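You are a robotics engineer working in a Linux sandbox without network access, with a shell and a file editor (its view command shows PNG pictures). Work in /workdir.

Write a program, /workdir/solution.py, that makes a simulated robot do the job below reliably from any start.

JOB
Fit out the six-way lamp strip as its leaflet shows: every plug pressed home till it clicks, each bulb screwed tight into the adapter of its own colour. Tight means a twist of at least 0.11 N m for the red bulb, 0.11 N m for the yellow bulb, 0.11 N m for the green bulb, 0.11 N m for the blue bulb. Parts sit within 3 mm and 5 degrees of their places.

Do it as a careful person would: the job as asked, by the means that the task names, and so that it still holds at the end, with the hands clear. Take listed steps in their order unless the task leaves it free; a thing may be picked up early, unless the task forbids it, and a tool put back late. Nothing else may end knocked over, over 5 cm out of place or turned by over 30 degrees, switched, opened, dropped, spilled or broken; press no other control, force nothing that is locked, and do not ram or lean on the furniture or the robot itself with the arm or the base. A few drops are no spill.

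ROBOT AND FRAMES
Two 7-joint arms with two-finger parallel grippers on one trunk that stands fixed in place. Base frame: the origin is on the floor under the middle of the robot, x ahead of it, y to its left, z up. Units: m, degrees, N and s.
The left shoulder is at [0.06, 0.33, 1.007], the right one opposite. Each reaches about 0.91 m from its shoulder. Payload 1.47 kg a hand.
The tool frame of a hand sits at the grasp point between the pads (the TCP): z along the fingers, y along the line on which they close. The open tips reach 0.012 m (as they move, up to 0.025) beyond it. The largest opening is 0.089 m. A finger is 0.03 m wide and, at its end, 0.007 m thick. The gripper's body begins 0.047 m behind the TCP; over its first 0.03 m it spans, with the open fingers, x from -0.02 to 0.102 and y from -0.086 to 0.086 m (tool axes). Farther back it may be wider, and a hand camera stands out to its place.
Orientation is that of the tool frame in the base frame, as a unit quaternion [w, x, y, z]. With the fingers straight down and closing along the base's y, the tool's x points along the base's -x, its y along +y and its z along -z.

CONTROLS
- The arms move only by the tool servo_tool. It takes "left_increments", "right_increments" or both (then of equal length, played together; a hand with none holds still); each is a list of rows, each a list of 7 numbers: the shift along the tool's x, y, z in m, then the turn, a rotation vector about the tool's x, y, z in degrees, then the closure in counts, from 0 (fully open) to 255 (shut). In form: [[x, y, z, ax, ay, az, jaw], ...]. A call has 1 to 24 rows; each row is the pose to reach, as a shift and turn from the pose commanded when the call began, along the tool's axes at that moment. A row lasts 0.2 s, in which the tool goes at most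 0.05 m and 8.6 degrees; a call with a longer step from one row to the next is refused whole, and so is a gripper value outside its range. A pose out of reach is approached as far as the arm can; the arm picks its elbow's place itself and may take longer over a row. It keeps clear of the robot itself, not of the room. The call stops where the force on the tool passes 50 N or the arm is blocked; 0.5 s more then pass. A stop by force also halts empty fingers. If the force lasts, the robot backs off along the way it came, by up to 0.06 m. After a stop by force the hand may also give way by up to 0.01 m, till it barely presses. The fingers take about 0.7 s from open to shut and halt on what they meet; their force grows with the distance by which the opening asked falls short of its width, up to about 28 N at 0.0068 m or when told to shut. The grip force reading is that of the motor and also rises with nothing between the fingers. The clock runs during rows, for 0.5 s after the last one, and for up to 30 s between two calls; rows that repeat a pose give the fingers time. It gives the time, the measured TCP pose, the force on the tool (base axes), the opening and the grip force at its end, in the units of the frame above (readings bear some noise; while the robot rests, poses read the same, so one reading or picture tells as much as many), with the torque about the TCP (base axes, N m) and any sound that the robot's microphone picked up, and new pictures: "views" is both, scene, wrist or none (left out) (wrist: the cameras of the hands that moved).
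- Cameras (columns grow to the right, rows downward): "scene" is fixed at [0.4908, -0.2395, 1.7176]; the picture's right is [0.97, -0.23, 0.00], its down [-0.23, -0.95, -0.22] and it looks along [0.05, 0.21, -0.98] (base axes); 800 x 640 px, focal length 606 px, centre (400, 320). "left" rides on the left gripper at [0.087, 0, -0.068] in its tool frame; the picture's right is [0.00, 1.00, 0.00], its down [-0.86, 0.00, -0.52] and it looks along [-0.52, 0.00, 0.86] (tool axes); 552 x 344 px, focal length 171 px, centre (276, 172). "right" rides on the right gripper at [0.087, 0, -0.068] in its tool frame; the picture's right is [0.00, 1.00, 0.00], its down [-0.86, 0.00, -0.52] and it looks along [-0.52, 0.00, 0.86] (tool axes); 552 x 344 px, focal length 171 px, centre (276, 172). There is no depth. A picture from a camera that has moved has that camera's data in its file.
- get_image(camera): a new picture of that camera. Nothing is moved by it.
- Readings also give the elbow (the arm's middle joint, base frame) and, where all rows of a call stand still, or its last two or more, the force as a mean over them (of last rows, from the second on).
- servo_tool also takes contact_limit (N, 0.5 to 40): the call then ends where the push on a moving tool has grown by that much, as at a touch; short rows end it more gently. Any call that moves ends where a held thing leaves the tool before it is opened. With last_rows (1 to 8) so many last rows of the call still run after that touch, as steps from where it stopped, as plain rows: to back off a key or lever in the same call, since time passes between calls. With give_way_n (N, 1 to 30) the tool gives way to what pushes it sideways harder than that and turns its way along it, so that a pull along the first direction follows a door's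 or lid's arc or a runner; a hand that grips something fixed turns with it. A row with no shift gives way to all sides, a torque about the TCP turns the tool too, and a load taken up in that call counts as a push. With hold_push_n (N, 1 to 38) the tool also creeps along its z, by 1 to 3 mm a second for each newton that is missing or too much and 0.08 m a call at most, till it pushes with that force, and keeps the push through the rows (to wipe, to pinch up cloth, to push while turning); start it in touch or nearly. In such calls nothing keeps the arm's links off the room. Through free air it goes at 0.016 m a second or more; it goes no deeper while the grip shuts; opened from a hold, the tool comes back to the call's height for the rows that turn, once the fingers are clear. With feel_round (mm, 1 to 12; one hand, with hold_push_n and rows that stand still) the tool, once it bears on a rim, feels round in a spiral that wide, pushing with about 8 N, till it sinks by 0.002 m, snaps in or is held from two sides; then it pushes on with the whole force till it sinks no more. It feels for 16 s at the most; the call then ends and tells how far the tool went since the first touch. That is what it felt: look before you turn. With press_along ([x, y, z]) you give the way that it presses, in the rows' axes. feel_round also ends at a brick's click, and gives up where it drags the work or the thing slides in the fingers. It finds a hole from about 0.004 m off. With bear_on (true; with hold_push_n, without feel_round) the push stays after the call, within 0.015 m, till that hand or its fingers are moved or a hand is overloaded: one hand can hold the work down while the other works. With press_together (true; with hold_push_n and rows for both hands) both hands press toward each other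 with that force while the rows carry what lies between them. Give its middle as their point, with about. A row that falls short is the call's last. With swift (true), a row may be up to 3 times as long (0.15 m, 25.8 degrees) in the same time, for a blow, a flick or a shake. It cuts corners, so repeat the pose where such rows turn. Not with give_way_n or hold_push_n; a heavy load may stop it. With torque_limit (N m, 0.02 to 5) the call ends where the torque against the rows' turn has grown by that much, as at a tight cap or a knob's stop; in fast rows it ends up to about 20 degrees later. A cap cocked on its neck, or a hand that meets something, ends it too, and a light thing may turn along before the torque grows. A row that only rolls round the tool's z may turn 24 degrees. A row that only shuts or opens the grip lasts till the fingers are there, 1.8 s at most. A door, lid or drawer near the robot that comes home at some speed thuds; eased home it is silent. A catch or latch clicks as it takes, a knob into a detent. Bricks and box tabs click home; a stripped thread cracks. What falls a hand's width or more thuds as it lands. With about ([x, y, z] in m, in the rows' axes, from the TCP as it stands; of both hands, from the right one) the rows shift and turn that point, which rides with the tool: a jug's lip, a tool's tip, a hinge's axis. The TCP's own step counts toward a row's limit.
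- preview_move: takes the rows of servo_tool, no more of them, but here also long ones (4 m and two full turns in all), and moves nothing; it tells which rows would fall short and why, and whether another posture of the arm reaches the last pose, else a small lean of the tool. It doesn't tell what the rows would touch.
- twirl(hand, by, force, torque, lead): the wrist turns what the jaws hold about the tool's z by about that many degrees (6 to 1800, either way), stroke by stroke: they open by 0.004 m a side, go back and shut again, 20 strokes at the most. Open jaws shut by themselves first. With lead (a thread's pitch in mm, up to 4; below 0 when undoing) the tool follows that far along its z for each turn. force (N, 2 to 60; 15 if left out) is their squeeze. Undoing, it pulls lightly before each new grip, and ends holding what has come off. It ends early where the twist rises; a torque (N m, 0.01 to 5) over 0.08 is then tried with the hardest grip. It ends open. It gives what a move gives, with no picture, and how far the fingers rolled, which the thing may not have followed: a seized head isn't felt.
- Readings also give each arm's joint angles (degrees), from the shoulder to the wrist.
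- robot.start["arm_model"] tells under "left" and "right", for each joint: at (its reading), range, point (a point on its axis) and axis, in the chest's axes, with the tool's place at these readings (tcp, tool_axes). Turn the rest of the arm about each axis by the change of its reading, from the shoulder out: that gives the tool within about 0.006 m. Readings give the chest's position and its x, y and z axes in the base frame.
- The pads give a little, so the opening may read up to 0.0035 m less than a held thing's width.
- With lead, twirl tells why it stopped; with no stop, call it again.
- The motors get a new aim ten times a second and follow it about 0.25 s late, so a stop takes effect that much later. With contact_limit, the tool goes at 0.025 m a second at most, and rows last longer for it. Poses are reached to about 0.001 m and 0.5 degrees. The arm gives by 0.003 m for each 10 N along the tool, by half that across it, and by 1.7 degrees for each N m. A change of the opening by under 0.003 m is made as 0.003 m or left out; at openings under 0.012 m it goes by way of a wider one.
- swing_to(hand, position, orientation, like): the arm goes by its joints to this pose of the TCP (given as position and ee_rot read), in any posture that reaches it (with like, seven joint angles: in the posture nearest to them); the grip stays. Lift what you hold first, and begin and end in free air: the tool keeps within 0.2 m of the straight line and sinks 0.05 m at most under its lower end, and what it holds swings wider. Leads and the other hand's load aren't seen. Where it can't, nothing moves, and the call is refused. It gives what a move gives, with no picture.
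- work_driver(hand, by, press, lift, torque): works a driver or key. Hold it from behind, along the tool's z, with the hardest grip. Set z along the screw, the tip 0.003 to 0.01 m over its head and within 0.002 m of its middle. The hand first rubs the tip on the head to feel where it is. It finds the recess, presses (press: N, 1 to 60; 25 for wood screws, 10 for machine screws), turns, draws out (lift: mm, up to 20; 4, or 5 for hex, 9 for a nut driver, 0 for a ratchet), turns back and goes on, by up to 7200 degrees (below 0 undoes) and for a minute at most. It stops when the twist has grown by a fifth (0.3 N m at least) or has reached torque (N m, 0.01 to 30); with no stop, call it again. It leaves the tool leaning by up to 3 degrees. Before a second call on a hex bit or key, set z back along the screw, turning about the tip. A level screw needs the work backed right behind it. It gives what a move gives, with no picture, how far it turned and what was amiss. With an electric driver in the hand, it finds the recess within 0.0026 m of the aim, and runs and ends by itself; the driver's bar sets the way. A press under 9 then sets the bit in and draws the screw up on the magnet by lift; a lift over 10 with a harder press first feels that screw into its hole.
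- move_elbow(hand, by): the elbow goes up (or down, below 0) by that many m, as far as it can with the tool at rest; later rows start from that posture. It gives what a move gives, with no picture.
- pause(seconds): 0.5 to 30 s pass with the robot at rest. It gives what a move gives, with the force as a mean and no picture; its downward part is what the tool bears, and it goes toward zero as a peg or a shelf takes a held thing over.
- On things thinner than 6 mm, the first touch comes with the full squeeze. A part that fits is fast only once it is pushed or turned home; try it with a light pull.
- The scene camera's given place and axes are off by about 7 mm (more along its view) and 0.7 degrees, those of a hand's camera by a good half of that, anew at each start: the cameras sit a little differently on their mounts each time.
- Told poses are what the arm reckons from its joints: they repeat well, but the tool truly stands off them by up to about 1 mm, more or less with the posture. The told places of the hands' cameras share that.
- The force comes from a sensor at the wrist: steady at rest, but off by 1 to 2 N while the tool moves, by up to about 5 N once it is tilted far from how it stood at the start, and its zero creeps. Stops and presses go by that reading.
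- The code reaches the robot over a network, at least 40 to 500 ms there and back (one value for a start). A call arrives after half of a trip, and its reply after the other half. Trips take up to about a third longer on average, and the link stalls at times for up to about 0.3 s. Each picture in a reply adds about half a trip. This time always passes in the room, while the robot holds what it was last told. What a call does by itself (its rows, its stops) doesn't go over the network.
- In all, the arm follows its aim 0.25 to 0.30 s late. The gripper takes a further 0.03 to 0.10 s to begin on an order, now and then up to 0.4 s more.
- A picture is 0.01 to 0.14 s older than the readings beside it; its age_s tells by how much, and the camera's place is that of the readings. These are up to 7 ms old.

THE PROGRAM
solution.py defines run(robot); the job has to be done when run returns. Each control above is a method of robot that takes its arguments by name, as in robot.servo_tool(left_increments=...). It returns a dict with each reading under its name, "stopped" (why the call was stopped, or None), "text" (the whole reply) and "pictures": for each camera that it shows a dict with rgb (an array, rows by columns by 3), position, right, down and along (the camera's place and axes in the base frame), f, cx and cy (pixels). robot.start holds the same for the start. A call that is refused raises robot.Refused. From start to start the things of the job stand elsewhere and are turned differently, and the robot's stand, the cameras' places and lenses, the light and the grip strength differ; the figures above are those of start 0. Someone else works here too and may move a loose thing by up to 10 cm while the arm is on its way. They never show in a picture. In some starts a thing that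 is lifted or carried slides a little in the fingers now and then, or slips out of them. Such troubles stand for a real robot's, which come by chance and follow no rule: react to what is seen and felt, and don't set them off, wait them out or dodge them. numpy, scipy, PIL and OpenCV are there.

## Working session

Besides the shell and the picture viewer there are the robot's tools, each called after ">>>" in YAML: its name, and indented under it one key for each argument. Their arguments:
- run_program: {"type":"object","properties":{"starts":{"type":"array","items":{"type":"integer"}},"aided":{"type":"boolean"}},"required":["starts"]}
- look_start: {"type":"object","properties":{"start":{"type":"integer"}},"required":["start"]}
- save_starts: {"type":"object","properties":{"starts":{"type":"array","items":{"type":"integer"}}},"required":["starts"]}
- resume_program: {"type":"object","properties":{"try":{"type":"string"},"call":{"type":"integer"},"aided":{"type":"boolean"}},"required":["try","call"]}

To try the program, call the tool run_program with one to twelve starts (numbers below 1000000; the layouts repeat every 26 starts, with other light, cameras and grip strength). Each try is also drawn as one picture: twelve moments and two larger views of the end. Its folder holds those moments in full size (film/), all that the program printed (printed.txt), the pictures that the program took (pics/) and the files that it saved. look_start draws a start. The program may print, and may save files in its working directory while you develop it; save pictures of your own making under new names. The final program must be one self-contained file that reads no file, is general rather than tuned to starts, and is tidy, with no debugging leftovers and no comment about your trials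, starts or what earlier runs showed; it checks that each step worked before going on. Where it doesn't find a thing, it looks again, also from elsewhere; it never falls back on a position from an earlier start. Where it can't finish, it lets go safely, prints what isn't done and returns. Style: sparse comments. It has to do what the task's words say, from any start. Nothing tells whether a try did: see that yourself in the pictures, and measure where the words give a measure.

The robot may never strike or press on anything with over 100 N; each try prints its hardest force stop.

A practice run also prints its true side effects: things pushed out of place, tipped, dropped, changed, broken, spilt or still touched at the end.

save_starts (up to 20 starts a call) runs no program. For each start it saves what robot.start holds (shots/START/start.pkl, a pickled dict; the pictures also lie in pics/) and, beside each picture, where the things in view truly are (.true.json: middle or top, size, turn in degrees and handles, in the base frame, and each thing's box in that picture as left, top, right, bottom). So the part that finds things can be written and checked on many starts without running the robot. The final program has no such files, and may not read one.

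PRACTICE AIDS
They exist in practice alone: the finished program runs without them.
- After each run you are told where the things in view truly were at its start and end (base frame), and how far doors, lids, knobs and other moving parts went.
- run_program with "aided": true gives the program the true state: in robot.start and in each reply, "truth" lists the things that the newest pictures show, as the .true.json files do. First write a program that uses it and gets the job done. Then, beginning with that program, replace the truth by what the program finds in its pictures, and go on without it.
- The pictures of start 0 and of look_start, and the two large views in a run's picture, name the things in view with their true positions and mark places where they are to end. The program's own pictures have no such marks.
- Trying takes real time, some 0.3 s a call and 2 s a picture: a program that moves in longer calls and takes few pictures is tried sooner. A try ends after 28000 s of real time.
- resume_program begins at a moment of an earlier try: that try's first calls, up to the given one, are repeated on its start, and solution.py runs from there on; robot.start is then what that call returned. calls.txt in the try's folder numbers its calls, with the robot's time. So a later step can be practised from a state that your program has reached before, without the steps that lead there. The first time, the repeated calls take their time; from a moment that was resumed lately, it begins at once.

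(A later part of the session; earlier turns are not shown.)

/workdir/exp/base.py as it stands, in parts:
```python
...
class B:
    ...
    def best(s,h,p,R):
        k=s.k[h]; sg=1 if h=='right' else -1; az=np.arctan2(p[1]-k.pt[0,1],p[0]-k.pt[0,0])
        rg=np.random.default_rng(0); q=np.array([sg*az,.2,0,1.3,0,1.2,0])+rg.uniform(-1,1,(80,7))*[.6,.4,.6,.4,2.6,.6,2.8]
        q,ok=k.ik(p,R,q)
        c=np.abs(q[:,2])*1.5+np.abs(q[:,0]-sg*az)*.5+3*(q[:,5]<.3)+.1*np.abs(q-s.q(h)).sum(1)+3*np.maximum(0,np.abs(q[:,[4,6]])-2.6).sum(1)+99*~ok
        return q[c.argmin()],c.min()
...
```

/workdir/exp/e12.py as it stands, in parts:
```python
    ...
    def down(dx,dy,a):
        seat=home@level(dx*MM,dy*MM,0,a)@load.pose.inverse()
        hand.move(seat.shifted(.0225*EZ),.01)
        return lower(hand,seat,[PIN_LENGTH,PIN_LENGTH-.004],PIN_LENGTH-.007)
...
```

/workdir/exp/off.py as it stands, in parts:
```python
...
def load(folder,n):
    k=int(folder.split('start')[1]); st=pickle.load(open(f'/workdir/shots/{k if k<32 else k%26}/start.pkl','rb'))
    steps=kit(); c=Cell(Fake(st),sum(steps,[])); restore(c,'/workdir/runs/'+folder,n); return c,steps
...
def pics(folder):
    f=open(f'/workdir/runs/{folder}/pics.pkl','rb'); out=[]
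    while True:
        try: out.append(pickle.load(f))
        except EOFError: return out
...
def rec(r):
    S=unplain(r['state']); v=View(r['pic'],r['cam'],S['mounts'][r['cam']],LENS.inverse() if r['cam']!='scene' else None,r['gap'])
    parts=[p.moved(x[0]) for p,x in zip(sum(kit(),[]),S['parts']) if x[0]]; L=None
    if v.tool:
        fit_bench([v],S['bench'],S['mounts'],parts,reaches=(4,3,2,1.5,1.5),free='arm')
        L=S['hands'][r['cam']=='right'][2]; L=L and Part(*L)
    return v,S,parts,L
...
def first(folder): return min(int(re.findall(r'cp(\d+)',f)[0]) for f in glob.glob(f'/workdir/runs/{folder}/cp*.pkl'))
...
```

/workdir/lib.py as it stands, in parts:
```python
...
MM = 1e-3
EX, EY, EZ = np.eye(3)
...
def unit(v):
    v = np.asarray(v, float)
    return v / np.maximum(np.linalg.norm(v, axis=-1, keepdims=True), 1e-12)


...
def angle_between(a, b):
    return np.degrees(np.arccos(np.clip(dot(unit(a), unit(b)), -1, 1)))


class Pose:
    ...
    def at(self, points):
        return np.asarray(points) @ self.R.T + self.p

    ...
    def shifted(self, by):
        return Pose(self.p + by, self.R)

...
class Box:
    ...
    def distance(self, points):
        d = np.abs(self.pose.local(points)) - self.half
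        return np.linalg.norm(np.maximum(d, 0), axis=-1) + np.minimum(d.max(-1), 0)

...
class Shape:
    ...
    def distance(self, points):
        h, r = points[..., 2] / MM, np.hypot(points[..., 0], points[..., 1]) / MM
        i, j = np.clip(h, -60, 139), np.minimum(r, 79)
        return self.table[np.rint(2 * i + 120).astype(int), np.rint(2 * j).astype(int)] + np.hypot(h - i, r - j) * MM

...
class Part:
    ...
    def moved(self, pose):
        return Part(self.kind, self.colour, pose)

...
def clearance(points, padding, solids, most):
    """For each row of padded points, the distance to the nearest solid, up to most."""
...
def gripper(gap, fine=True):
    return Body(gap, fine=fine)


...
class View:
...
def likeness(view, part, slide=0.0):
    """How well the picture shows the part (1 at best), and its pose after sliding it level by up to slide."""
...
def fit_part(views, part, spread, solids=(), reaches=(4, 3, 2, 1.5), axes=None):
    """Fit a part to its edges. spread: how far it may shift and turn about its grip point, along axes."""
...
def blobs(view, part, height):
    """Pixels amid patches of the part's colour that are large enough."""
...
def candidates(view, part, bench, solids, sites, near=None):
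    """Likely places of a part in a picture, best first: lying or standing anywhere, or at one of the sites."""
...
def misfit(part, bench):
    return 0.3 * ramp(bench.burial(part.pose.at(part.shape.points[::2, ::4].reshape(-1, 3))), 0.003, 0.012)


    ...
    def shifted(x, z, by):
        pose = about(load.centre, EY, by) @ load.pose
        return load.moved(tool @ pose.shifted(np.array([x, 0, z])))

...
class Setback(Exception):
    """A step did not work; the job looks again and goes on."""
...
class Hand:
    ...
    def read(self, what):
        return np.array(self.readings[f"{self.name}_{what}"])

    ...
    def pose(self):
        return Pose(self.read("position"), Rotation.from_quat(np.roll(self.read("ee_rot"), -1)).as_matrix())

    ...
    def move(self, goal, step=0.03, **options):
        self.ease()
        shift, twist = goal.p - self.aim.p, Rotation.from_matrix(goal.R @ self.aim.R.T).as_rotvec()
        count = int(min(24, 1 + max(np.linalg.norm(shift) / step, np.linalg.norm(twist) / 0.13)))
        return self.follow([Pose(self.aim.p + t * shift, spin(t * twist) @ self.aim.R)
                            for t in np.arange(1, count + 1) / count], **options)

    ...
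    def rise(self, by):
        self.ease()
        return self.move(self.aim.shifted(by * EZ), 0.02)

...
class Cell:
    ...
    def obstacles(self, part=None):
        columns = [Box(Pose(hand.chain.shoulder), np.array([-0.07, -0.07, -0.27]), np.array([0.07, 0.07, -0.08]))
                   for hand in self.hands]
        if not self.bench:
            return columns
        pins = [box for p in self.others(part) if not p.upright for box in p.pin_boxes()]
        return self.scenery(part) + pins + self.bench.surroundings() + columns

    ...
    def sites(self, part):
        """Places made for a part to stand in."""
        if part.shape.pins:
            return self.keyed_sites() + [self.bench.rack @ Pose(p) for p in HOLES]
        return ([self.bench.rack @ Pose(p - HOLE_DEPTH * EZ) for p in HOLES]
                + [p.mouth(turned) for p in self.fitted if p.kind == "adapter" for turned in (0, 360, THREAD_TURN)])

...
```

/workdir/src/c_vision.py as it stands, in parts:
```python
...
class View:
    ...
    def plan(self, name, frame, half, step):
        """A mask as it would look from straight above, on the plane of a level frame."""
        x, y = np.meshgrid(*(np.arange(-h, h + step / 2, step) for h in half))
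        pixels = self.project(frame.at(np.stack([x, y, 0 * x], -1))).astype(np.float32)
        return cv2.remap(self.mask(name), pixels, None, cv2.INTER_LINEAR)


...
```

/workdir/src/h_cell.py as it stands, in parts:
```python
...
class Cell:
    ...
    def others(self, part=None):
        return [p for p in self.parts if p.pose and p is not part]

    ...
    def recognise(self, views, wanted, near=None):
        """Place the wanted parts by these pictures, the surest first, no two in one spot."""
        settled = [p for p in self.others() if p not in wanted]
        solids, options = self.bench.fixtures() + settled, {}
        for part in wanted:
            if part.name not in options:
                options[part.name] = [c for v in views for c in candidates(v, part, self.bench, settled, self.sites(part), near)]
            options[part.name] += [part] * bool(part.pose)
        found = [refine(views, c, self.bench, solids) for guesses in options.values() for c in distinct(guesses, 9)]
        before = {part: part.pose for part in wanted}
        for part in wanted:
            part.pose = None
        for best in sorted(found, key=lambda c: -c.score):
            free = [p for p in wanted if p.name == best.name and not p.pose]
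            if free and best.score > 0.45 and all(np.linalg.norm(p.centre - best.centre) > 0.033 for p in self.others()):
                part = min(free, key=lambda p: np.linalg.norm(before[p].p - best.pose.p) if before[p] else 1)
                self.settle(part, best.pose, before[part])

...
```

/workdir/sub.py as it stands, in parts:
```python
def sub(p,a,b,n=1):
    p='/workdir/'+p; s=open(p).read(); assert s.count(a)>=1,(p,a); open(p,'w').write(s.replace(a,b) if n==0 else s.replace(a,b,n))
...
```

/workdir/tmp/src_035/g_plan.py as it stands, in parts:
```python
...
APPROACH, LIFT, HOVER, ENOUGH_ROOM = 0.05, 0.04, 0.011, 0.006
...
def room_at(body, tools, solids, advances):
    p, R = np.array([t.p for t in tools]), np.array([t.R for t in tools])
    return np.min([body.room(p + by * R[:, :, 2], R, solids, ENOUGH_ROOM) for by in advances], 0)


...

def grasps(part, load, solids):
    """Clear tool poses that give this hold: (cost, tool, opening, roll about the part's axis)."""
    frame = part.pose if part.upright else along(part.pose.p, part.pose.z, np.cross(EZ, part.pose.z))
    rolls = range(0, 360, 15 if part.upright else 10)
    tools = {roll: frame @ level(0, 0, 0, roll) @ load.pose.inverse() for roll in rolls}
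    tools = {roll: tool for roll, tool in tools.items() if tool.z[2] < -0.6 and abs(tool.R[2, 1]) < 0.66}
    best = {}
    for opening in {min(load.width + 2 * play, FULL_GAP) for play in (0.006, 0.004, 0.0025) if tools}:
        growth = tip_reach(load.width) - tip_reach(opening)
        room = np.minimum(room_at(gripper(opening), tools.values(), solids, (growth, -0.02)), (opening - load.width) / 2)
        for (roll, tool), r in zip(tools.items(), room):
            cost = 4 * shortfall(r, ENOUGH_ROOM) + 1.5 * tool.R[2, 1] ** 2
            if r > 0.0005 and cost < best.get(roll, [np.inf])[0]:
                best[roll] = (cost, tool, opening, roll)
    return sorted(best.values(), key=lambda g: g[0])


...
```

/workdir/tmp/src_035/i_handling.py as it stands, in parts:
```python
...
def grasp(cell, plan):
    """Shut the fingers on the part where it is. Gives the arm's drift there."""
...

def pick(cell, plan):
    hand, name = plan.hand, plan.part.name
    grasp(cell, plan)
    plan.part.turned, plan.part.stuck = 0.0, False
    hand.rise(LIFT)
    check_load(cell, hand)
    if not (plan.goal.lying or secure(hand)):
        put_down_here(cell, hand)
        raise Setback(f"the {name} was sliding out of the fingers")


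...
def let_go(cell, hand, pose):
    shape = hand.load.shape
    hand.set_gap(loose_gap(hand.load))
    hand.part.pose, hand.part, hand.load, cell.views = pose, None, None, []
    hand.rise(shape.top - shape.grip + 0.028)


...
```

```bash
cd /workdir && export PYTHONPATH=$PYTHONPATH:exp OMP_NUM_THREADS=1 && python3 - <<'E'
from sub import *
sub('src/g_plan.py','''def grasps(part, load, solids):''','''def way_out(part, solids):
    """The level shift that draws a lying plug's pins out of whatever they reach into."""
    shifts = np.outer(np.arange(24) * MM, unit(part.pose.z * [1, 1, 0]))
    room = clearance((part.tip + shifts)[:, None], 0, solids, 0.01)
    return shifts[np.argmax(room > 0.002) if part.shape.pins and not part.upright and room[0] < -0.002 else 0]


def grasps(part, load, solids):''')
sub('src/g_plan.py','''    best = {}
    for opening in''','''    best, draw = {}, way_out(part, solids)
    for opening in''')
sub('src/g_plan.py','''        for (roll, tool), r in zip(tools.items(), room):
            cost = 4''','''        if draw.any():
            room = np.minimum(room, room_at(gripper(load.width), [t.shifted(draw) for t in tools.values()], solids, [0]))
        for (roll, tool), r in zip(tools.items(), room):
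            cost = 4''')
sub('src/i_handling.py','''def pick(cell, plan):
    hand, name = plan.hand, plan.part.name
    grasp(cell, plan)
    plan.part.turned, plan.part.stuck = 0.0, False
    hand.rise(LIFT)
''','''def lift(cell, hand):
    """Raise the load, drawing it back along its length first where it is hooked. False if it stays held down."""
    part, start = hand.load.moved(hand.pose @ hand.load.pose), hand.aim
    for draw in [way_out(part, cell.obstacles())] + [0.018 * unit(part.pose.z * [1, 1, 0])] * (not part.upright):
        if draw.any():
            hand.move(start.shifted(draw + 0.002 * EZ), 0.004, contact_limit=6)
        low = hand.aim
        if hand.move(low.shifted(LIFT * EZ), 0.01, contact_limit=7):
            return True
        if hand.read("force")[2] > -4:
            hand.move(low.shifted(LIFT * EZ), 0.02)
            return True
        hand.move(low)
    return False


def pick(cell, plan):
    hand, name = plan.hand, plan.part.name
    grasp(cell, plan)
    if not lift(cell, hand):
        let_go(cell, hand, hand.pose @ hand.load.pose)
        raise Setback(f"something holds the {name} down")
    plan.part.turned, plan.part.stuck = 0.0, False
''')
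E
python3 build.py exp/dev.py; for s in 56 63 77; do echo "=== $s"; grep -n "does not go in" runs/035_start$s/log.txt; done; ./lg.sh runs/035_start73 | grep -B3 -A3 SETBACK | head -60
```

```text
=== 56
70:42 90 SETBACK the green bulb does not go in
544:348 707 SETBACK the blue bulb does not go in
=== 63
68:41 80 SETBACK the blue bulb does not go in
=== 77
71:43 98 SETBACK the green bulb does not go in
     74 157.9 r servo 8 ('hold_push_n', 26) g 46.5 F [-4.4, -4.2, 22.9]  heard: snap
77 163 plan stand_up 0 night light right c2.96 sl-50 ro-0 op55 1.6s
81 169 NOTE pick night light right c2.44 sl50 d3 op55 ->19
82 172 SETBACK no clear way for the arm
85 178 plan stand_up 0 night light right c3.76 sl-50 ro0 op55 3.6s
85 178 NOTE pick night light right c3.76 sl-50 d3 op55 ->19
98 214 plan plug_in 30 night light right c2.33 sl24 ro0 op59 4.1s
--
     113 244.8 r servo 8 ('hold_push_n', 26) g 46.9 F [-4.9, -3.3, 22.6]  heard: snap
116 250 plan lay_down 0 yellow adapter right c1.60 sl-50 ro4 op53 1.0s
120 259   found yellow adapter MISSING
120 259 SETBACK the yellow adapter is not where it was
123 264 plan plug_in 30 blue adapter left c1.45 sl24 ro-0 op53 4.3s
134 287 NOTE pick blue adapter left c0.93 sl24 d11 op53 ->31
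     149 314.9 l servo 8 ('hold_push_n', 26) g 40.3 F [-7.6, 4.3, 22.8]  heard: snap
152 320 plan lay_down 0 yellow adapter left c2.93 sl-50 ro-7 op53 7.3s
157 336   found yellow adapter MISSING
157 336 SETBACK the yellow adapter is not where it was
160 341 plan stand_up 0 green adapter right c4.31 sl82 ro10 op49 7.0s
166 362 NOTE pick green adapter right c3.26 sl74 d10 op46 ->19
182 391 plan plug_in 30 green adapter right c1.07 sl24 ro0 op53 3.4s
--
     198 420.7 r servo 8 ('hold_push_n', 26) g 40.3 F [-5.7, -4.9, 24.0]  heard: snap
201 426 plan lay_down 0 yellow adapter right c2.10 sl50 ro-8 op53 3.8s
205 435   found yellow adapter MISSING
205 435 SETBACK the yellow adapter is not where it was
208 440 plan lay_down 0 red adapter right c2.65 sl62 ro-0 op89 4.1s
213 456 NOTE pick red adapter right c2.09 END op89 ->14
226 481 plan stand_up 0 red adapter right c1.97 sl74 ro0 op53 1.4s
--
     261 545.6 r servo 8 ('hold_push_n', 26) g 40.9 F [-3.9, -5.1, 24.4]  heard: snap
264 551 plan lay_down 0 yellow adapter right c2.14 sl-50 ro5 op53 0.8s
268 561   found yellow adapter MISSING
268 561 SETBACK the yellow adapter is not where it was
271 567 plan stand_up 0 yellow adapter right c2.89 sl74 ro0 op53 1.4s
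276 579 NOTE pick yellow adapter right c2.73 sl58 d6 op53 ->19
290 607 plan plug_in 30 yellow adapter left c2.05 sl12 ro0 op53 2.1s
```

```bash
cd /workdir && export PYTHONPATH=$PYTHONPATH:exp OMP_NUM_THREADS=1 && grep "yellow adapter" runs/035_start73/log.txt | head -24 | cut -c1-150; python3 exp/pv.py 035_start73:6,118,120,123,155,157
```

```text
12 19   found yellow adapter [425.1 177.7 746.1] tilt 89 ERR [ 1.1 -0.3 -4.9] tilt 90 yaw -138.0 pins -138/0
85 178   found yellow adapter [415.9  -2.6 794.5] tilt 8 ERR [  -8.1 -180.6   43.5] tilt 90 yaw -138.0 pins -0/2
116 250 plan lay_down 0 yellow adapter right cost 1.60 slant -50 roll 4 open 53 1.0s
120 259   found yellow adapter MISSING
120 259 SETBACK the yellow adapter is not where it was
123 264   found yellow adapter [415.8  -2.4 793.3] tilt 8 ERR [  -8.2 -180.4   42.3] tilt 90 yaw -138.0 pins -0/2
152 320 plan lay_down 0 yellow adapter left cost 2.93 slant -50 roll -7 open 53 7.3s
157 336   found yellow adapter MISSING
157 336 SETBACK the yellow adapter is not where it was
160 341   found yellow adapter [415.9  -2.3 794.2] tilt 8 ERR [  -8.1 -180.3   43.2] tilt 90 yaw -138.0 pins -0/2
201 426 plan lay_down 0 yellow adapter right cost 2.10 slant 50 roll -8 open 53 3.8s
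205 435   found yellow adapter MISSING
205 435 SETBACK the yellow adapter is not where it was
208 440   found yellow adapter [415.9  -2.2 794.2] tilt 8 ERR [  -8.1 -180.2   43.2] tilt 90 yaw -138.0 pins -0/2
264 551 plan lay_down 0 yellow adapter right cost 2.14 slant -50 roll 5 open 53 0.8s
268 561   found yellow adapter MISSING
268 561 SETBACK the yellow adapter is not where it was
271 567   found yellow adapter [423.4 178.8 747.9] tilt 90 ERR [-0.6  0.8 -3.1] tilt 90 yaw -138.0 pins -139/0
271 567 plan stand_up 0 yellow adapter right cost 2.89 slant 74 roll 0 open 53 1.4s
276 579   found yellow adapter [423.9 178.3 750.4] tilt 90 ERR [-0.1  0.3 -0.6] tilt 90 yaw -138.0 pins -138/-0
276 579  review yellow adapter [424.1 178.2 750.3] tilt 90 ERR [ 0.1  0.2 -0.7] tilt 90 yaw -138.0 pins -138/-0
276 579  inspect yellow adapter [424.1 178.2 750.3] tilt 90 ERR [ 0.1  0.2 -0.7] tilt 90 yaw -138.0 pins 42/13
276 579 NOTE pick yellow adapter right cost 2.73 sl58 d6 op53 ->19
280 586  review yellow adapter [423.9 177.9 750.3] tilt 89 ERR [-0.1 -0.1 -0.7] tilt 90 yaw -138.0 pins 42/13
```

View /workdir/tmp/a.png

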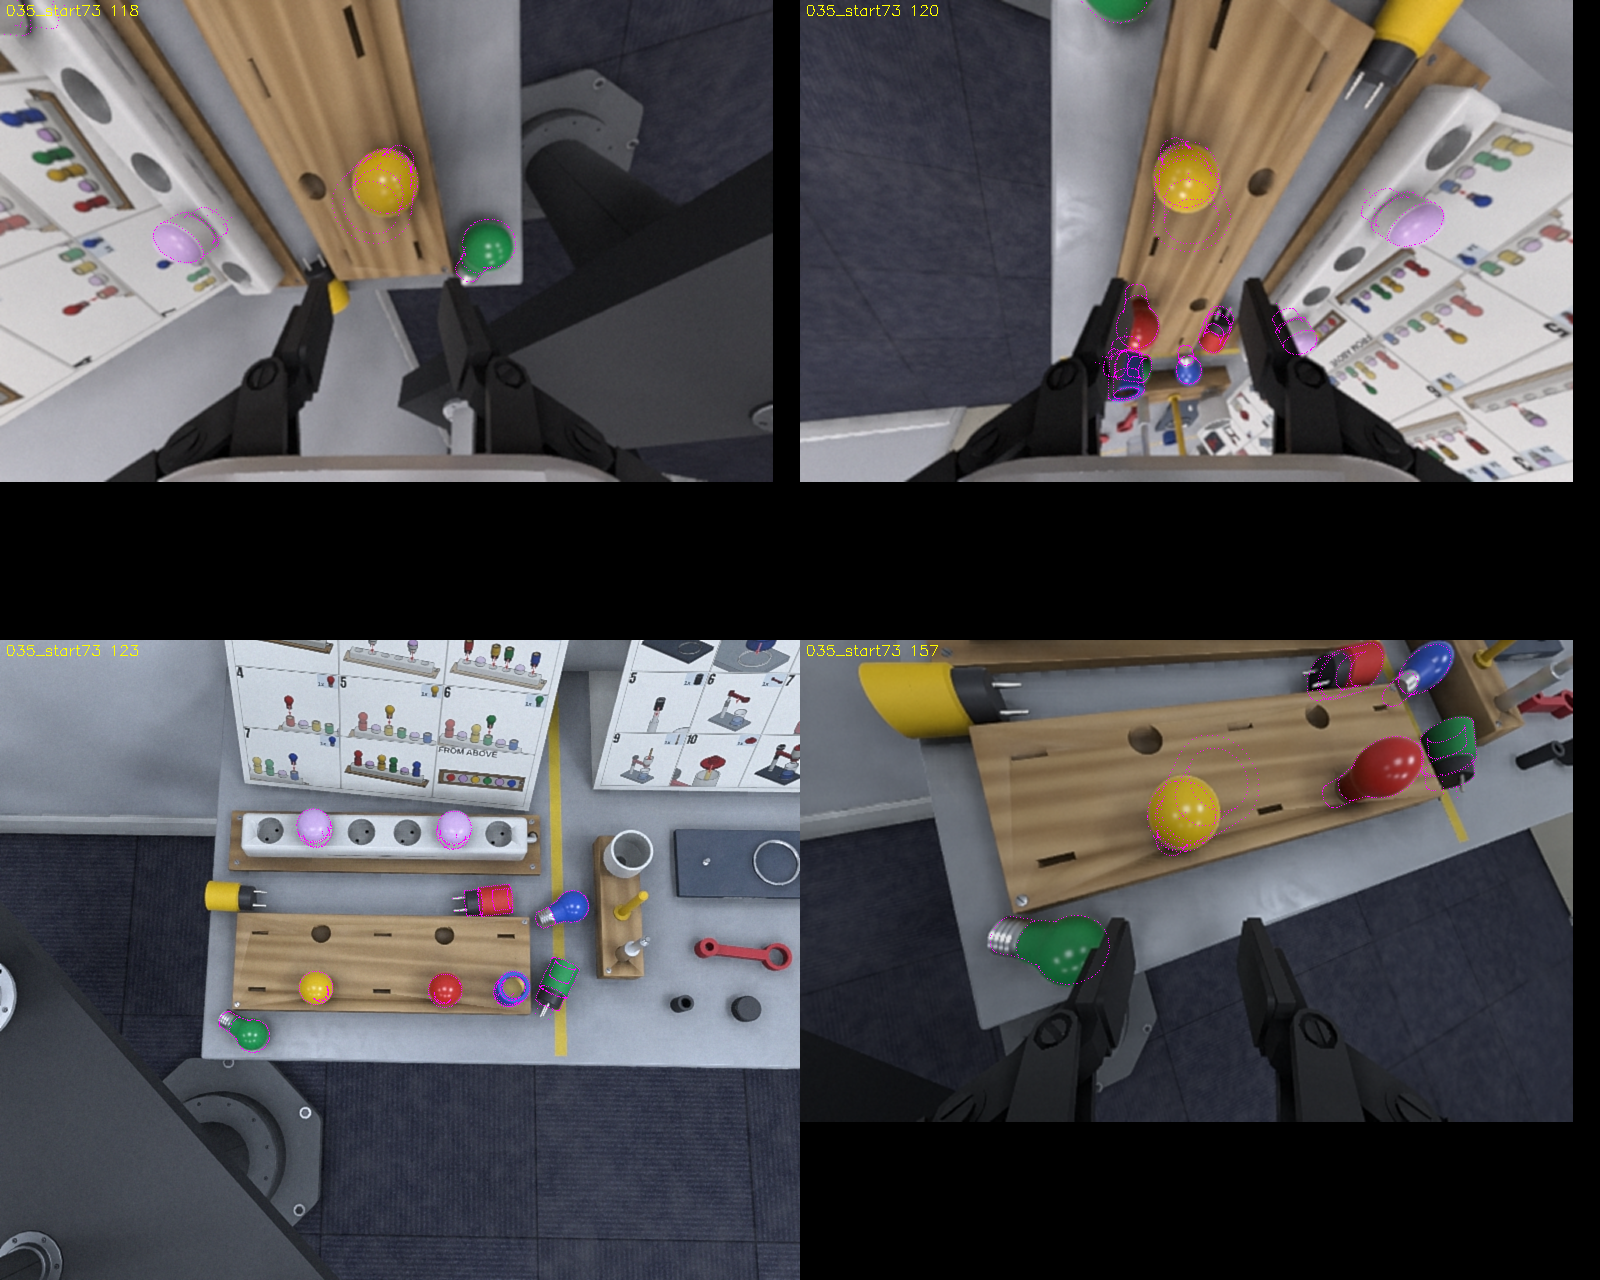

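```bash
cd /workdir && cat src/d_parts.py
```

```text
def stencil(view, part):
    """The part as it would show: masks of its colour, its foot and a margin round the colour, and their corner."""
    shape = part.shape
    pixels = view.project(part.pose.at(shape.points[:, ::2]))
    scale = view.f / max(view.pose.local(part.centre)[2], 0.02)
    margin = int(np.ceil(0.004 * scale))
    corner = np.floor(pixels.min((0, 1))).astype(int) - margin - 1
    size = np.ceil(pixels.max((0, 1))).astype(int) + margin + 2 - corner
    if size.max() > 400:
        return None
    eye = part.pose.local(view.pose.p)
    canvas = np.zeros(size[::-1], np.uint8)
    faces = [i for i, paint in enumerate(shape.paints) if paint != "bore"]
    for i in sorted(faces, key=lambda i: -abs(shape.corners[i:i + 2, 0].mean() - eye[2])):
        hull = cv2.convexHull(np.rint(8 * (pixels[shape.face == i].reshape(-1, 2) - corner)).astype(np.int32))
        cv2.fillConvexPoly(canvas, hull, 1 if shape.paints[i] == "colour" else 2, shift=3)
    if part.kind == "adapter" and eye[2] > shape.top:
        mouth = pixels[shape.ring_paint == "bore"][0]
        cv2.fillConvexPoly(canvas, np.rint(8 * (mouth - corner)).astype(np.int32), 3, shift=3)
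    colour = canvas == 1
    disc = cv2.getStructuringElement(cv2.MORPH_ELLIPSE, (2 * margin + 1,) * 2)
    around = (cv2.dilate(colour.astype(np.uint8), disc) > 0) & ~colour
    if part.colour == "yellow":
        around &= canvas != 3
    return colour, canvas == 2, around, corner


def cutout(image, corner, size):
    return cv2.warpAffine(image, np.float32([[1, 0, -corner[0]], [0, 1, -corner[1]]]), tuple(map(int, size)),
                          flags=cv2.INTER_NEAREST)


def likeness(view, part, slide=0.0):
    """How well the picture shows the part (1 at best), and its pose after sliding it level by up to slide."""
    drawn = stencil(view, part)
    if drawn is None or drawn[0].sum() < 20:
        return -1.0, part.pose
    colour, foot, around, corner = drawn
    reach = int(round(slide * view.f / view.pose.local(part.centre)[2]))
    window = (corner - reach, np.array(colour.shape[::-1]) + 2 * reach)
    tint, body = (cutout(view.mask(name), *window) for name in (part.colour, part.shape.paints[2 * (part.kind == "bulb")]))
    share = {"night light": 0.4, "adapter": 0.25, "bulb": 0.0}[part.kind] * min(1, 3 * foot.sum() / colour.sum())
    weights = (1 - share) * (1.5 * colour / colour.sum() - 0.8 * around / around.sum())
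    score = cv2.matchTemplate(tint, weights.astype(np.float32), cv2.TM_CCORR) - 0.5 * (1 - share)
    if part.colour == "lilac":
        glare = np.minimum(cutout(view.glare, *window), 1 - tint)
        score += cv2.matchTemplate(glare, (0.6 * (1 - share) * colour / colour.sum()).astype(np.float32), cv2.TM_CCORR)
    if share:
        score += cv2.matchTemplate(body, (share * foot / foot.sum()).astype(np.float32), cv2.TM_CCORR)
    _, best, _, at = cv2.minMaxLoc(score)
    spot = view.cast(view.project(part.centre) + np.array(at) - reach, part.centre[2])
    return best, part.pose.shifted(spot - part.centre)


def part_edges(view, part, solids, reach):
    points, normals, paints = part.shape.outline(part.pose.local(view.pose.p))
    points, normals = part.pose.at(points), normals @ part.pose.R.T
    seen = view.sees(points, [part, *solids], reach + 2) & (paints != "bore")
    cues = np.where((paints == "colour")[:, None], COLOURS[part.colour][0], 0)
    gain, offset, found = view.edges(points[seen], normals[seen], cues[seen], reach)
    return points[seen], gain, offset, found, paints[seen]


def fit_part(views, part, spread, solids=(), reaches=(4, 3, 2, 1.5), axes=None):
    """Fit a part to its edges. spread: how far it may shift and turn about its grip point, along axes."""
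    start = pivot = Pose(part.centre, np.eye(3) if axes is None else axes)
    inside, spread = pivot.inverse() @ part.pose, np.array(spread, float)
    state = np.zeros(6)
    for reach in reaches:
        fitted = part.moved(pivot @ inside)
        points, gain, offset, found, paints = (
            np.concatenate(a) for a in zip(*(part_edges(v, fitted, solids, reach) for v in views)))
        if found.sum() < 12:
            break
        rows = twist_rows(points[found], gain[found], Pose(pivot.p, start.R))
        noise = np.where(paints[found] == "colour", 1.0, 1.6)
        state += robust_solve(rows, offset[found], np.diag(1 / spread), -state / spread, max(0.5, reach / 4), noise)
        pivot = start.nudged(state)
    fitted = part.moved(pivot @ inside)
    fitted.score = (found & (np.abs(offset) < 1)).sum() / max(len(found), 30)
    return fitted


def laid(part, centre, yaw):
    axis = unit(heading(yaw) + (0.21 * EZ if part.kind == "bulb" else 0))
    return part.moved(along(centre - part.shape.grip * axis, axis, np.cross(EZ, axis)))


def blobs(view, part, height):
    """Pixels amid patches of the part's colour that are large enough."""
    mask = (view.mask(part.colour) > 0.5).astype(np.uint8)
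    cv2.drawContours(mask, cv2.findContours(mask, cv2.RETR_EXTERNAL, cv2.CHAIN_APPROX_SIMPLE)[0], -1, 1, -1)
    depth = cv2.distanceTransform(mask, cv2.DIST_L2, 5)
    for _ in range(14):
        _, inner, _, pixel = cv2.minMaxLoc(depth)
        scale = view.f / max(view.pose.local(view.cast(pixel, height))[2], 0.02)
        cv2.circle(depth, pixel, int(min(max(1.6 * inner, 0.028 * scale), 200)), 0, -1)
        if inner >= 2 and inner / scale > (0.003 if part.colour == "lilac" else 0.011):
            yield pixel


def candidates(view, part, bench, solids, sites, near=None):
    """Likely places of a part in a picture, best first: lying or standing anywhere, or at one of the sites."""
    shape, guesses, solids = part.shape, [], [*bench.fixtures(), *solids]
    floors = ((bench.table, None), (bench.rack.p[2], solids[0]), (bench.strip.p[2], solids[1]))

    def possible(spot, holder=None, height=0):
        x, y, _ = bench.rack.local(spot)
        return (abs(x) < 0.42 and -0.16 < y < 0.27 and (near is None or np.linalg.norm((spot - near)[:2]) < 0.05)
                and min(s.distance(spot) for s in solids) > 0.006
                and (not holder or holder.distance(spot - height * EZ) < 0.004))

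    for pixel, (floor, holder) in product(blobs(view, part, bench.table + shape.radius), floors):
        spot = view.cast(pixel, floor + shape.radius)
        if possible(spot, holder, shape.radius) and view.sees(spot[None] + shape.radius * EZ, solids)[0]:
            back = 0.015 if part.kind == "night light" else 0
            tries = [likeness(view, laid(part, spot - back * heading(yaw), yaw), 0.014) for yaw in range(0, 360, 15)]
            scores = np.array([t[0] for t in tries])
            peaks = (scores >= np.roll(scores, 1)) & (scores > np.roll(scores, -1))
            guesses += [tries[i] for i in np.flatnonzero(peaks & (scores > max(0.3, scores.max() - 0.2)))]
        height = shape.top - 0.015
        spot = view.cast(pixel, floor + height)
        if possible(spot, holder, height) and (holder or not shape.pins):
            guesses.append(likeness(view, part.moved(Pose(spot - height * EZ)), 0.014))
    guesses += [likeness(view, part.moved(site), 0.002) for site in sites if possible(site.at(shape.grip * EZ))]
    guesses = [(score - misfit(part.moved(pose), bench) / 2, pose) for score, pose in guesses if score > 0.3]
    guesses = distinct([part.moved(pose) for _, pose in sorted(guesses, key=lambda g: -g[0])], 5)[:12]
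    return distinct(sorted((refine([view], guess, bench, solids) for guess in guesses), key=lambda p: -p.score), 3)[:6]


def distinct(parts, per_spot):
    """The first few at each spot, leaving out repeats."""
    kept = []
    for part in parts:
        near = [p for p in kept if np.linalg.norm(p.centre - part.centre) < 0.035]
        if len(near) < per_spot and not any(same_place(p.pose, part.pose) for p in near):
            kept.append(part)
    return kept


def same_place(first, second):
    return np.linalg.norm(first.p - second.p) < 0.006 and first.z @ second.z > 0.98


def misfit(part, bench):
    return 0.3 * ramp(bench.burial(part.pose.at(part.shape.points[::2, ::4].reshape(-1, 3))), 0.003, 0.012)


def refine(views, part, bench, solids):
    """Fit a resting part to several pictures and judge how well they bear it out."""
    axis = EZ if part.upright else laid(part, part.centre, bearing(part.pose.z)).pose.z
    rested = part.moved(along(part.centre - part.shape.grip * axis, axis, part.pose.R[:, 0]))
    shift, yaw = ([0.004, 0.004, 0.0002], 1e-4) if part.upright else ([0.02, 0.02, 0.002], 0.5)
    best = fit_part(views, rested, [*shift, 0.012, 0.012, yaw], solids)
    if best.score < 0.6:
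        leaning = fit_part(views, part, [0.01, 0.01, 0.01, 0.2, 0.2, yaw], solids, (6, 4, 3, 2, 1.5))
        if leaning.score - 3 * misfit(leaning, bench) > best.score + 0.15:
            best = leaning
    weights = [ramp(in_sight(view, best, solids), 0.5, 0.9) for view in views]
    looks = np.average([0.3, *(likeness(view, best)[0] for view in views)], weights=[0.02, *weights])
    best.score = 0.65 * looks + 0.35 * best.score - misfit(best, bench)
    if best.shape.pins and not best.upright:
        best.score += 0.2 * (pin_turn(views, best, solids)[1] - 0.3)
    return best


def is_there(view, part, solids):
    return likeness(view, part)[0] > 0.3 or fit_part([view], part, [1e-4] * 6, solids, reaches=(1.5,)).score > 0.33


def fit_load(view, load):
    """A held part as the picture shows it, in the tool frame. It may have slid or swivelled between the pads."""
    tool = view.drift @ view.tool
    # A bulb's outline is nearly the same ball at any swivel, so its patch of colour counts for more.
    wobble, by_colour, lead = (0.03, 1, 0.1) if load.kind == "bulb" else (0.004, 0.5, 0.15)

    def shifted(x, z, by):
        pose = about(load.centre, EY, by) @ load.pose
        return load.moved(tool @ pose.shifted(np.array([x, 0, z])))

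    def judge(guess):
        return by_colour * max(likeness(view, guess)[0], 0) - 5 * np.linalg.norm(tool.local(guess.centre) - load.centre)

    def fit(guess, swivel=0.08):
        found = fit_part([view], guess, [0.003, 0.0003, 0.003, wobble, swivel, wobble], (), (8, 6, 4, 3, 2, 1.5), tool.R)
        found.rank = found.score + judge(found)
        return found

    best = fit(shifted(0, 0, 0), 0.02)
    if best.score < 0.55 or load.kind == "bulb":
        slides = [0] if best.score > 0.55 else np.arange(-0.024, 0.025, 0.006)
        pad = tool.at(grid([-0.012, 0, 0.012], [view.gap / 2], tip_reach(view.gap) - np.arange(0, 0.03, 0.006)))
        guesses = [shifted(*change) for change in grid(slides, slides, np.arange(-84, 85, 12))]
        guesses = sorted((g for g in guesses if g.distance(pad).min() < 0.002), key=judge)[-6:]
        if load.kind == "bulb":
            middle = fit(guesses[-1]).centre if guesses else best.centre
            guesses = [shifted(*(tool.local(middle) - load.centre)[[0, 2]], by) for by in range(-80, 81, 8)]
        other = max(map(fit, [best, *guesses]), key=lambda found: found.rank)
        best = other if other.rank > best.rank + lead else best
    best.pose = tool.inverse() @ best.pose
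    return best


def in_sight(view, part, solids):
    """The share of the part's coloured side that nothing hides from the camera."""
    rings = part.shape.ring_paint == "colour"
    points, normals = (a[rings][:, ::4].reshape(-1, 3) for a in (part.shape.points, part.shape.normals))
    facing = dot(normals, part.pose.local(view.pose.p) - points) > 0
    return view.sees(part.pose.at(points[facing]), solids).sum() / max(facing.sum(), 1)


def pin_turn(views, part, solids=()):
    """Turn a plug's pose so that its x runs from pin to pin; also gives how clearly the pins show."""
    turns = np.arange(0, 180, 3.0)
    heights = -np.linspace(0.15, 0.85, 6) * PIN_LENGTH
    spots = (PIN_SPREAD * np.array([1, -1])[:, None, None] * heading(turns)[:, None, None] + heights[:, None] * EZ)
    points = part.pose.at(spots.reshape(-1, 3))
    total, count = np.zeros(len(turns)), np.zeros(len(turns))
    for view in views:
        across = unit(np.cross(part.pose.z, view.pose.p - points))
        light = view.sample(view.rgb, view.project(points[:, None] + np.arange(-4, 4.1)[:, None] * MM * across[:, None]))
        light = light.min(2)
        core, left, right = light[:, 3:6].mean(1), light[:, :2].mean(1), light[:, 7:].mean(1)
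        ridge = np.maximum(core - np.maximum(left, right), 0.5 * (np.minimum(left, right) - core))
        seen = view.sees(points, [part, *solids]).reshape(len(turns), -1)
        total += (np.tanh(np.maximum(ridge, 0) / 40).reshape(len(turns), -1) * seen).sum(1)
        count += seen.sum(1)
    score = total / (count + 4)
    best = score.argmax()
    near = np.abs(wrap(turns - turns[best], 180)) < 25
    weight = np.maximum(score - 0.75 * score[best], 0) * near + 1e-9 * near
    angle = turns[best] + (weight @ wrap(turns - turns[best], 180)) / weight.sum()
    return part.pose @ level(0, 0, 0, angle), score[best]
```

```bash
cd /workdir && export PYTHONPATH=$PYTHONPATH:exp OMP_NUM_THREADS=1 && sed -n '/def burial/,/depth.max/p' src/b_solids.py; cat > exp/t41.py <<'E'
from off import *
for r in pics('035_start73'):
    if r['cam']=='scene' and r['n'] in (85,123,271):
        v,S,parts,L=rec(r); b=S['bench']; c,steps=load('035_start73',first('035_start73')); c.bench=b
        for p in c.parts:
            if p.colour=='yellow':
                for g in candidates(v,p,b,[],c.sites(p)):
                    print(r['n'],g.name,g.centre*1e3,'tilt %.0f'%angle_between(g.pose.z,EZ),'score %.2f like %.2f edge %.2f misfit %.2f'%(g.score,likeness(v,g)[0],fit_part([v],g,[1e-4]*6,(),reaches=(1.5,)).score,misfit(g,b)))
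        print(b.table, list(blobs(v,c.parts[3],b.table+.02)))
E
python3 exp/t41.py
```

```text
    def burial(self, points):
        """How deep the deepest of the points lies within the table, the rack or the strip."""
        depth = self.table - points[:, 2]
        for box, frame, wells, radius in zip(self.fixtures(), (self.rack, self.strip), (HOLES, SOCKETS),
                                             (HOLE_RADIUS, SOCKET_RADIUS)):
            beside = np.linalg.norm(frame.local(points)[:, None, :2] - wells[:, :2], axis=2).min(1) - radius
            depth = np.maximum(depth, np.minimum(-box.distance(points), beside))
        return depth.max()
85 yellow adapter [415.2  -4.2 807.6] tilt 8 score 0.83 like 0.85 edge 0.81 misfit 0.00
85 yellow adapter [410.3 194.2 747.6] tilt 90 score 0.68 like 0.70 edge 0.63 misfit 0.00
85 yellow adapter [411.6 192.6 747.8] tilt 90 score 0.62 like 0.82 edge 0.44 misfit 0.00
85 yellow adapter [408.3 192.  748. ] tilt 90 score 0.47 like 0.60 edge 0.41 misfit 0.00
85 yellow adapter [416.5   2.4 773.1] tilt 90 score 0.40 like 0.52 edge 0.31 misfit 0.00
85 yellow adapter [415.1  -0.2 773.1] tilt 90 score 0.39 like 0.52 edge 0.32 misfit 0.00
85 yellow bulb [415.1   1.2 781. ] tilt 0 score 0.92 like 0.88 edge 1.00 misfit 0.00
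85 yellow bulb [415.3  -3.1 806. ] tilt 0 score 0.83 like 0.82 edge 0.84 misfit 0.00
85 yellow bulb [415.    2.4 774.7] tilt 78 score 0.66 like 0.67 edge 0.65 misfit 0.00
85 yellow bulb [408.3 197.1 749.9] tilt 78 score 0.63 like 0.68 edge 0.49 misfit 0.00
85 yellow bulb [408.3 183.6 781. ] tilt 0 score 0.57 like 0.64 edge 0.44 misfit 0.00
85 yellow bulb [406.1 197.4 749.9] tilt 78 score 0.57 like 0.66 edge 0.43 misfit 0.00
0.7275154794199699 [(315, 348), (221, 256)]
123 yellow adapter [415.2  -4.  807.1] tilt 8 score 0.83 like 0.85 edge 0.81 misfit 0.00
123 yellow adapter [410.1 194.2 747.6] tilt 90 score 0.69 like 0.70 edge 0.65 misfit 0.00
123 yellow adapter [411.5 192.6 747.8] tilt 90 score 0.63 like 0.83 edge 0.45 misfit 0.00
123 yellow adapter [415.2  -0.1 773.1] tilt 90 score 0.39 like 0.53 edge 0.30 misfit 0.00
123 yellow adapter [416.1   1.6 773.1] tilt 90 score 0.39 like 0.52 edge 0.30 misfit 0.00
123 yellow bulb [415.    1.2 781. ] tilt 0 score 0.92 like 0.89 edge 1.00 misfit 0.00
123 yellow bulb [415.2  -3.  806. ] tilt 0 score 0.83 like 0.83 edge 0.80 misfit 0.00
123 yellow bulb [414.9   2.5 774.7] tilt 78 score 0.66 like 0.67 edge 0.65 misfit 0.00
123 yellow bulb [408.  196.8 749.9] tilt 78 score 0.63 like 0.68 edge 0.53 misfit 0.00
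123 yellow bulb [406.3 196.2 749.9] tilt 78 score 0.57 like 0.66 edge 0.42 misfit 0.00
123 yellow bulb [408.4 183.8 781. ] tilt 0 score 0.56 like 0.65 edge 0.42 misfit 0.00
0.7275154794199699 [(315, 347), (218, 256)]
271 yellow adapter [415.3  -3.7 807.1] tilt 8 score 0.83 like 0.85 edge 0.80 misfit 0.00
271 yellow adapter [410.  194.2 748.4] tilt 90 score 0.68 like 0.70 edge 0.63 misfit 0.00
271 yellow adapter [411.4 192.6 748.6] tilt 90 score 0.63 like 0.82 edge 0.45 misfit 0.00
271 yellow adapter [416.4   2.5 773.8] tilt 90 score 0.41 like 0.52 edge 0.32 misfit 0.00
271 yellow adapter [416.1   1.8 773.8] tilt 90 score 0.40 like 0.52 edge 0.28 misfit 0.00
271 yellow bulb [415.1   1.4 781.8] tilt 0 score 0.91 like 0.88 edge 1.00 misfit 0.00
271 yellow bulb [415.3  -2.9 806.8] tilt 0 score 0.82 like 0.82 edge 0.82 misfit 0.00
271 yellow bulb [415.    2.6 775.4] tilt 78 score 0.66 like 0.66 edge 0.65 misfit 0.00
271 yellow bulb [408.  196.9 750.7] tilt 78 score 0.62 like 0.68 edge 0.52 misfit 0.00
271 yellow bulb [408.1 183.6 781.8] tilt 0 score 0.57 like 0.65 edge 0.42 misfit 0.00
271 yellow bulb [413.4 187.9 750.7] tilt 78 score 0.55 like 0.64 edge 0.42 misfit 0.00
0.7282945705728813 [(315, 348), (218, 256)]
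```

```bash
cd /workdir && export PYTHONPATH=$PYTHONPATH:exp OMP_NUM_THREADS=1 && python3 - <<'E'
from sub import *
sub('src/d_parts.py','''def misfit(part, bench):''','''def clash(first, second):
    """Whether two parts would take up the same room."""
    core = first.pose.at(np.outer(np.linspace(0, first.shape.top, 16), EZ))
    shared = np.maximum(first.distance(core), second.distance(core)) < -0.006
    return shared.any() or np.linalg.norm(first.centre - second.centre) < 0.033


def misfit(part, bench):''')
sub('src/h_cell.py','''all(np.linalg.norm(p.centre - best.centre) > 0.033 for p in self.others())''','''not any(clash(best, p) for p in self.others())''')
E
python3 build.py exp/dev.py; W=150 ./lf.sh 035_start56 20 48 | grep -v found; W=150 ./lf.sh 035_start56 334 352 | grep -v found
```

```text
20 54.0 l servo 1 [418.4 -25.8 770.6] g 44.4 F [-0.2,0.2,0.2] T [-0.05,-0.04,-0.01] 
21 55.4 l servo 3 [418.8 -25.7 810.2] g 44.4 F [-0.6,-0.7,-0.4] T [0.1,-0.09,-0.01] 
22 55 look 57 drift [0.8 0.2 0.4]
22 55 load [ 1.7 -0.1 17.3] [56.7 -0.1 -8.1] green bulb [406.1 -18.1 791.5] tilt 78 ERR [1.1 0.9 2.5] tilt 78 yaw 176.0 pins 86/-0
23 59.1 l swing 0 [415.6 39. 839.7] g 44.4 F [-0.7,-0.3,-0.3] T [0.04,-0.05,-0.09] [ 69 49 -13 84 -31 102 127]
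24 60.4 l swing 0 [414.9 54.3 821.7] g 44.4 F [-0.5,-0.4,-0.6] T [0.07,-0.02,-0.06] [ 74 61 -19 78 -33 109 143]
25 60 look 36 drift [0.4 0.7 0.3]
25 60 load [-0.1 -0. 20.4] [ 52.3 -0.1 -23.4] green bulb [418.3 79.7 803.3] tilt 16 ERR [1.3 6.7 0.3] tilt 1 yaw -120.0 pins 151/6
26 63.8 l swing 0 [413.9 53.6 829. ] g 44.4 F [-0.6,-0.1,-0.3] T [0.02,-0.04,-0.09] [ 72 47 -17 90 -29 97 145]
27 64 look 146 drift [ 0.4 0.7 -0.2]
27 64 load [ 0.7 0. 19. ] [ 52.2 -0.2 -23.6] green bulb [416.5 72.1 806. ] tilt 0 ERR [0.5 6.1 0. ] tilt 15 yaw -120.0 pins 150/0
28 67.5 l servo 19 cl=3 [414.2 53.5 814. ] g 44.4 F [-0.1,-0.1,0.6] T [0.03,-0.03,-0.04] STOP 9: force; 
28 68 lower -> 20.2
29 68.4 l servo 1 [413.8 54. 819.4] g 44.4 F [-0.8,0.4,-0.2] T [-0.03,-0.04,-0.11] 
30 70.4 l servo 16 cl=3 [413.1 50.1 814.7] g 44.4 F [-0.7,0.4,1.0] T [-0.06,-0.05,-0.13] STOP 6: force; 
30 70 lower -> 20.9
31 71.6 l servo 1 [413. 49.9 820. ] g 44.4 F [-0.8,-0.1,-0.2] T [0.01,-0.05,-0.09] 
32 74.0 l servo 16 cl=3 [414.7 58. 812.6] g 44.4 F [-0.5,0.1,0.5] T [0.01,-0.06,-0.1] STOP 8: force; 
32 74 lower -> 18.8
33 75.0 l servo 1 [414.3 58.7 820. ] g 44.4 F [-0.9,0.2,0.0] T [-0.06,-0.06,-0.12] 
34 77.4 l servo 16 cl=3 [411.8 44.5 815. ] g 44.4 F [-0.6,-0.1,0.5] T [0.03,-0.04,-0.08] STOP 7: force; 
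34 77 lower -> 21.2
35 78.3 l servo 1 [411.9 44.6 819.5] g 44.4 F [-0.8,-0.2,0.1] T [-0.03,-0.04,-0.1] 
36 81.4 l servo 16 cl=3 [416. 63.5 807. ] g 44.4 F [-0.5,0.4,0.4] T [0.03,-0.04,-0.07] STOP 9: force; 
36 81 lower -> 13.2
37 82.3 l servo 1 [415.2 63.5 820. ] g 44.4 F [-1.0,0.2,-0.7] T [0.05,-0.08,-0.13] 
38 84.6 l servo 16 cl=3 [416. 52.6 814. ] g 44.4 F [-0.3,0.3,0.2] T [0.05,-0.02,-0.02] STOP 7: force; 
38 85 lower -> 20.2
39 85.5 l servo 1 [415.7 53. 819.6] g 44.4 F [-0.4,0.2,-0.2] T [-0.01,-0.02,-0.06] 
40 87.7 l servo 16 cl=3 [411.5 54.6 814.4] g 44.4 F [0.0,0.6,0.9] T [0.0,-0.05,-0.06] STOP 7: force; 
40 88 lower -> 20.6
41 88.6 l servo 1 [411. 54.5 819.8] g 44.4 F [-0.1,0.0,-0.6] T [0.07,-0.02,-0.01] 
42 89.7 l servo 1 [410.9 54.5 829.6] g 44.4 F [0.1,-0.4,-0.1] T [0.02,0.01,0.02] 
42 90 SETBACK the green bulb does not go in
42 90 == checkpoint
43 90.7 l swing 0 [414.5 54.6 827.8] g 44.4 F [-0.7,-0.3,0.0] T [-0.02,-0.03,-0.09] [ 72 47 -17 90 -29 96 145]
44 91 look 145 drift [0.5 0.9 0.1]
44 91 load [ 0.9 0. 18.7] [ 52.1 -0.1 -23.8] green bulb [416.8 72.9 804.9] tilt 0 ERR [ 0.8 5.9 -0.1] tilt 16 yaw -120.0 pins 150/0
45 94.5 l servo 19 cl=3 [413.9 54.3 813.7] g 44.4 F [0.1,0.1,0.4] T [0.05,-0.04,-0.03] STOP 10: force; 
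45 94 lower -> 20.4
46 95.4 l servo 1 [414. 54.2 819.5] g 44.4 F [-0.6,0.3,-0.2] T [-0.01,-0.05,-0.09] 
47 97.4 l servo 16 cl=3 [413.6 49.2 814.7] g 44.4 F [-0.7,0.0,0.6] T [0.03,-0.06,-0.11] STOP 7: force; 
47 97 lower -> 21.4
48 98.4 l servo 1 [413. 49.2 819. ] g 44.4 F [-0.7,0.1,-0.1] T [-0.03,-0.04,-0.09] 
334 685.2 r servo 19 cl=3 [583.4 -4.8 821. ] g 43.6 F [2.8,-0.5,1.3] T [-0.01,0.31,0.27] STOP 10: force; 
334 685 lower -> 20.6
335 686.1 r servo 1 [583.3 -5.4 826.3] g 43.6 F [2.6,-0.5,0.3] T [0.01,0.31,0.26] 
336 688.3 r servo 16 cl=3 [580.3 -7.8 821.1] g 43.6 F [2.8,-0.5,1.3] T [-0.02,0.34,0.27] STOP 7: force; 
336 688 lower -> 20.7
337 689.2 r servo 1 [580.2 -7.9 825.7] g 43.6 F [2.6,-0.4,0.3] T [-0.02,0.31,0.25] 
338 691.6 r servo 16 cl=3 [586.4 -2.5 820.1] g 43.6 F [3.4,-0.2,1.4] T [0.04,0.26,0.26] STOP 8: force; 
338 692 lower -> 19.7
339 692.5 r servo 1 [585.7 -2.5 826.2] g 43.6 F [2.5,-0.5,0.2] T [0.01,0.29,0.24] 
340 695.1 r servo 16 cl=3 [576.6 -11.4 820.8] g 43.6 F [2.7,-0.4,1.0] T [-0.05,0.34,0.24] STOP 8: force; 
340 695 lower -> 20.4
341 696.0 r servo 1 [576.4 -11.2 826.1] g 43.6 F [2.5,-0.4,0.4] T [-0.01,0.3,0.23] 
342 698.9 r servo 16 cl=3 [589.7 1.6 817.6] g 43.6 F [3.0,-0.3,1.1] T [-0.03,0.35,0.25] STOP 8: force; 
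342 699 lower -> 17.2
343 699.8 r servo 1 [589.3 1.3 826.6] g 43.6 F [2.6,-0.5,0.2] T [0.0,0.31,0.25] 
344 702.3 r servo 16 cl=3 [585.2 -7.5 820.5] g 43.6 F [2.5,-0.5,0.9] T [-0.03,0.31,0.23] STOP 8: force; 
344 702 lower -> 20.1
345 703.2 r servo 1 [585.4 -7.7 826.3] g 43.6 F [2.7,-0.6,0.2] T [0.03,0.31,0.26] 
346 705.5 r servo 16 cl=3 [580.8 -2.9 820.3] g 43.6 F [2.7,-0.6,1.4] T [-0.05,0.34,0.26] STOP 8: force; 
346 706 lower -> 20.0
347 706.4 r servo 1 [580.3 -2.6 826.1] g 43.6 F [2.8,-0.3,0.3] T [-0.02,0.32,0.25] 
348 707.3 r servo 1 [580.3 -2.9 836.5] g 43.6 F [2.7,-0.4,0.2] T [0.0,0.31,0.25] 
348 707 SETBACK the blue bulb does not go in
348 707 == checkpoint
349 708.4 r swing 0 [583.7 -4. 835.3] g 43.6 F [2.8,-0.6,0.3] T [0.01,0.31,0.28] [ 1 34 27 130 -13 -27 -13]
350 708 look 106 drift [0.1 0.5 1.1]
350 708 load [-1.8 0.1 22.2] [ 44. 0.2 -36.7] blue bulb [594.4 8. 805.1] tilt 0 ERR [ 4.4 6. -0.9] tilt 25 yaw 103.0 pins 165/-0
351 712.2 r servo 19 cl=3 [583.8 -4.8 820.3] g 43.6 F [2.8,-0.6,1.0] T [-0.03,0.35,0.27] STOP 10: force; 
351 712 lower -> 20.0
352 713.2 r servo 1 [583.7 -4.5 825.6] g 43.6 F [2.8,-0.5,0.2] T [0.01,0.32,0.26] 
```

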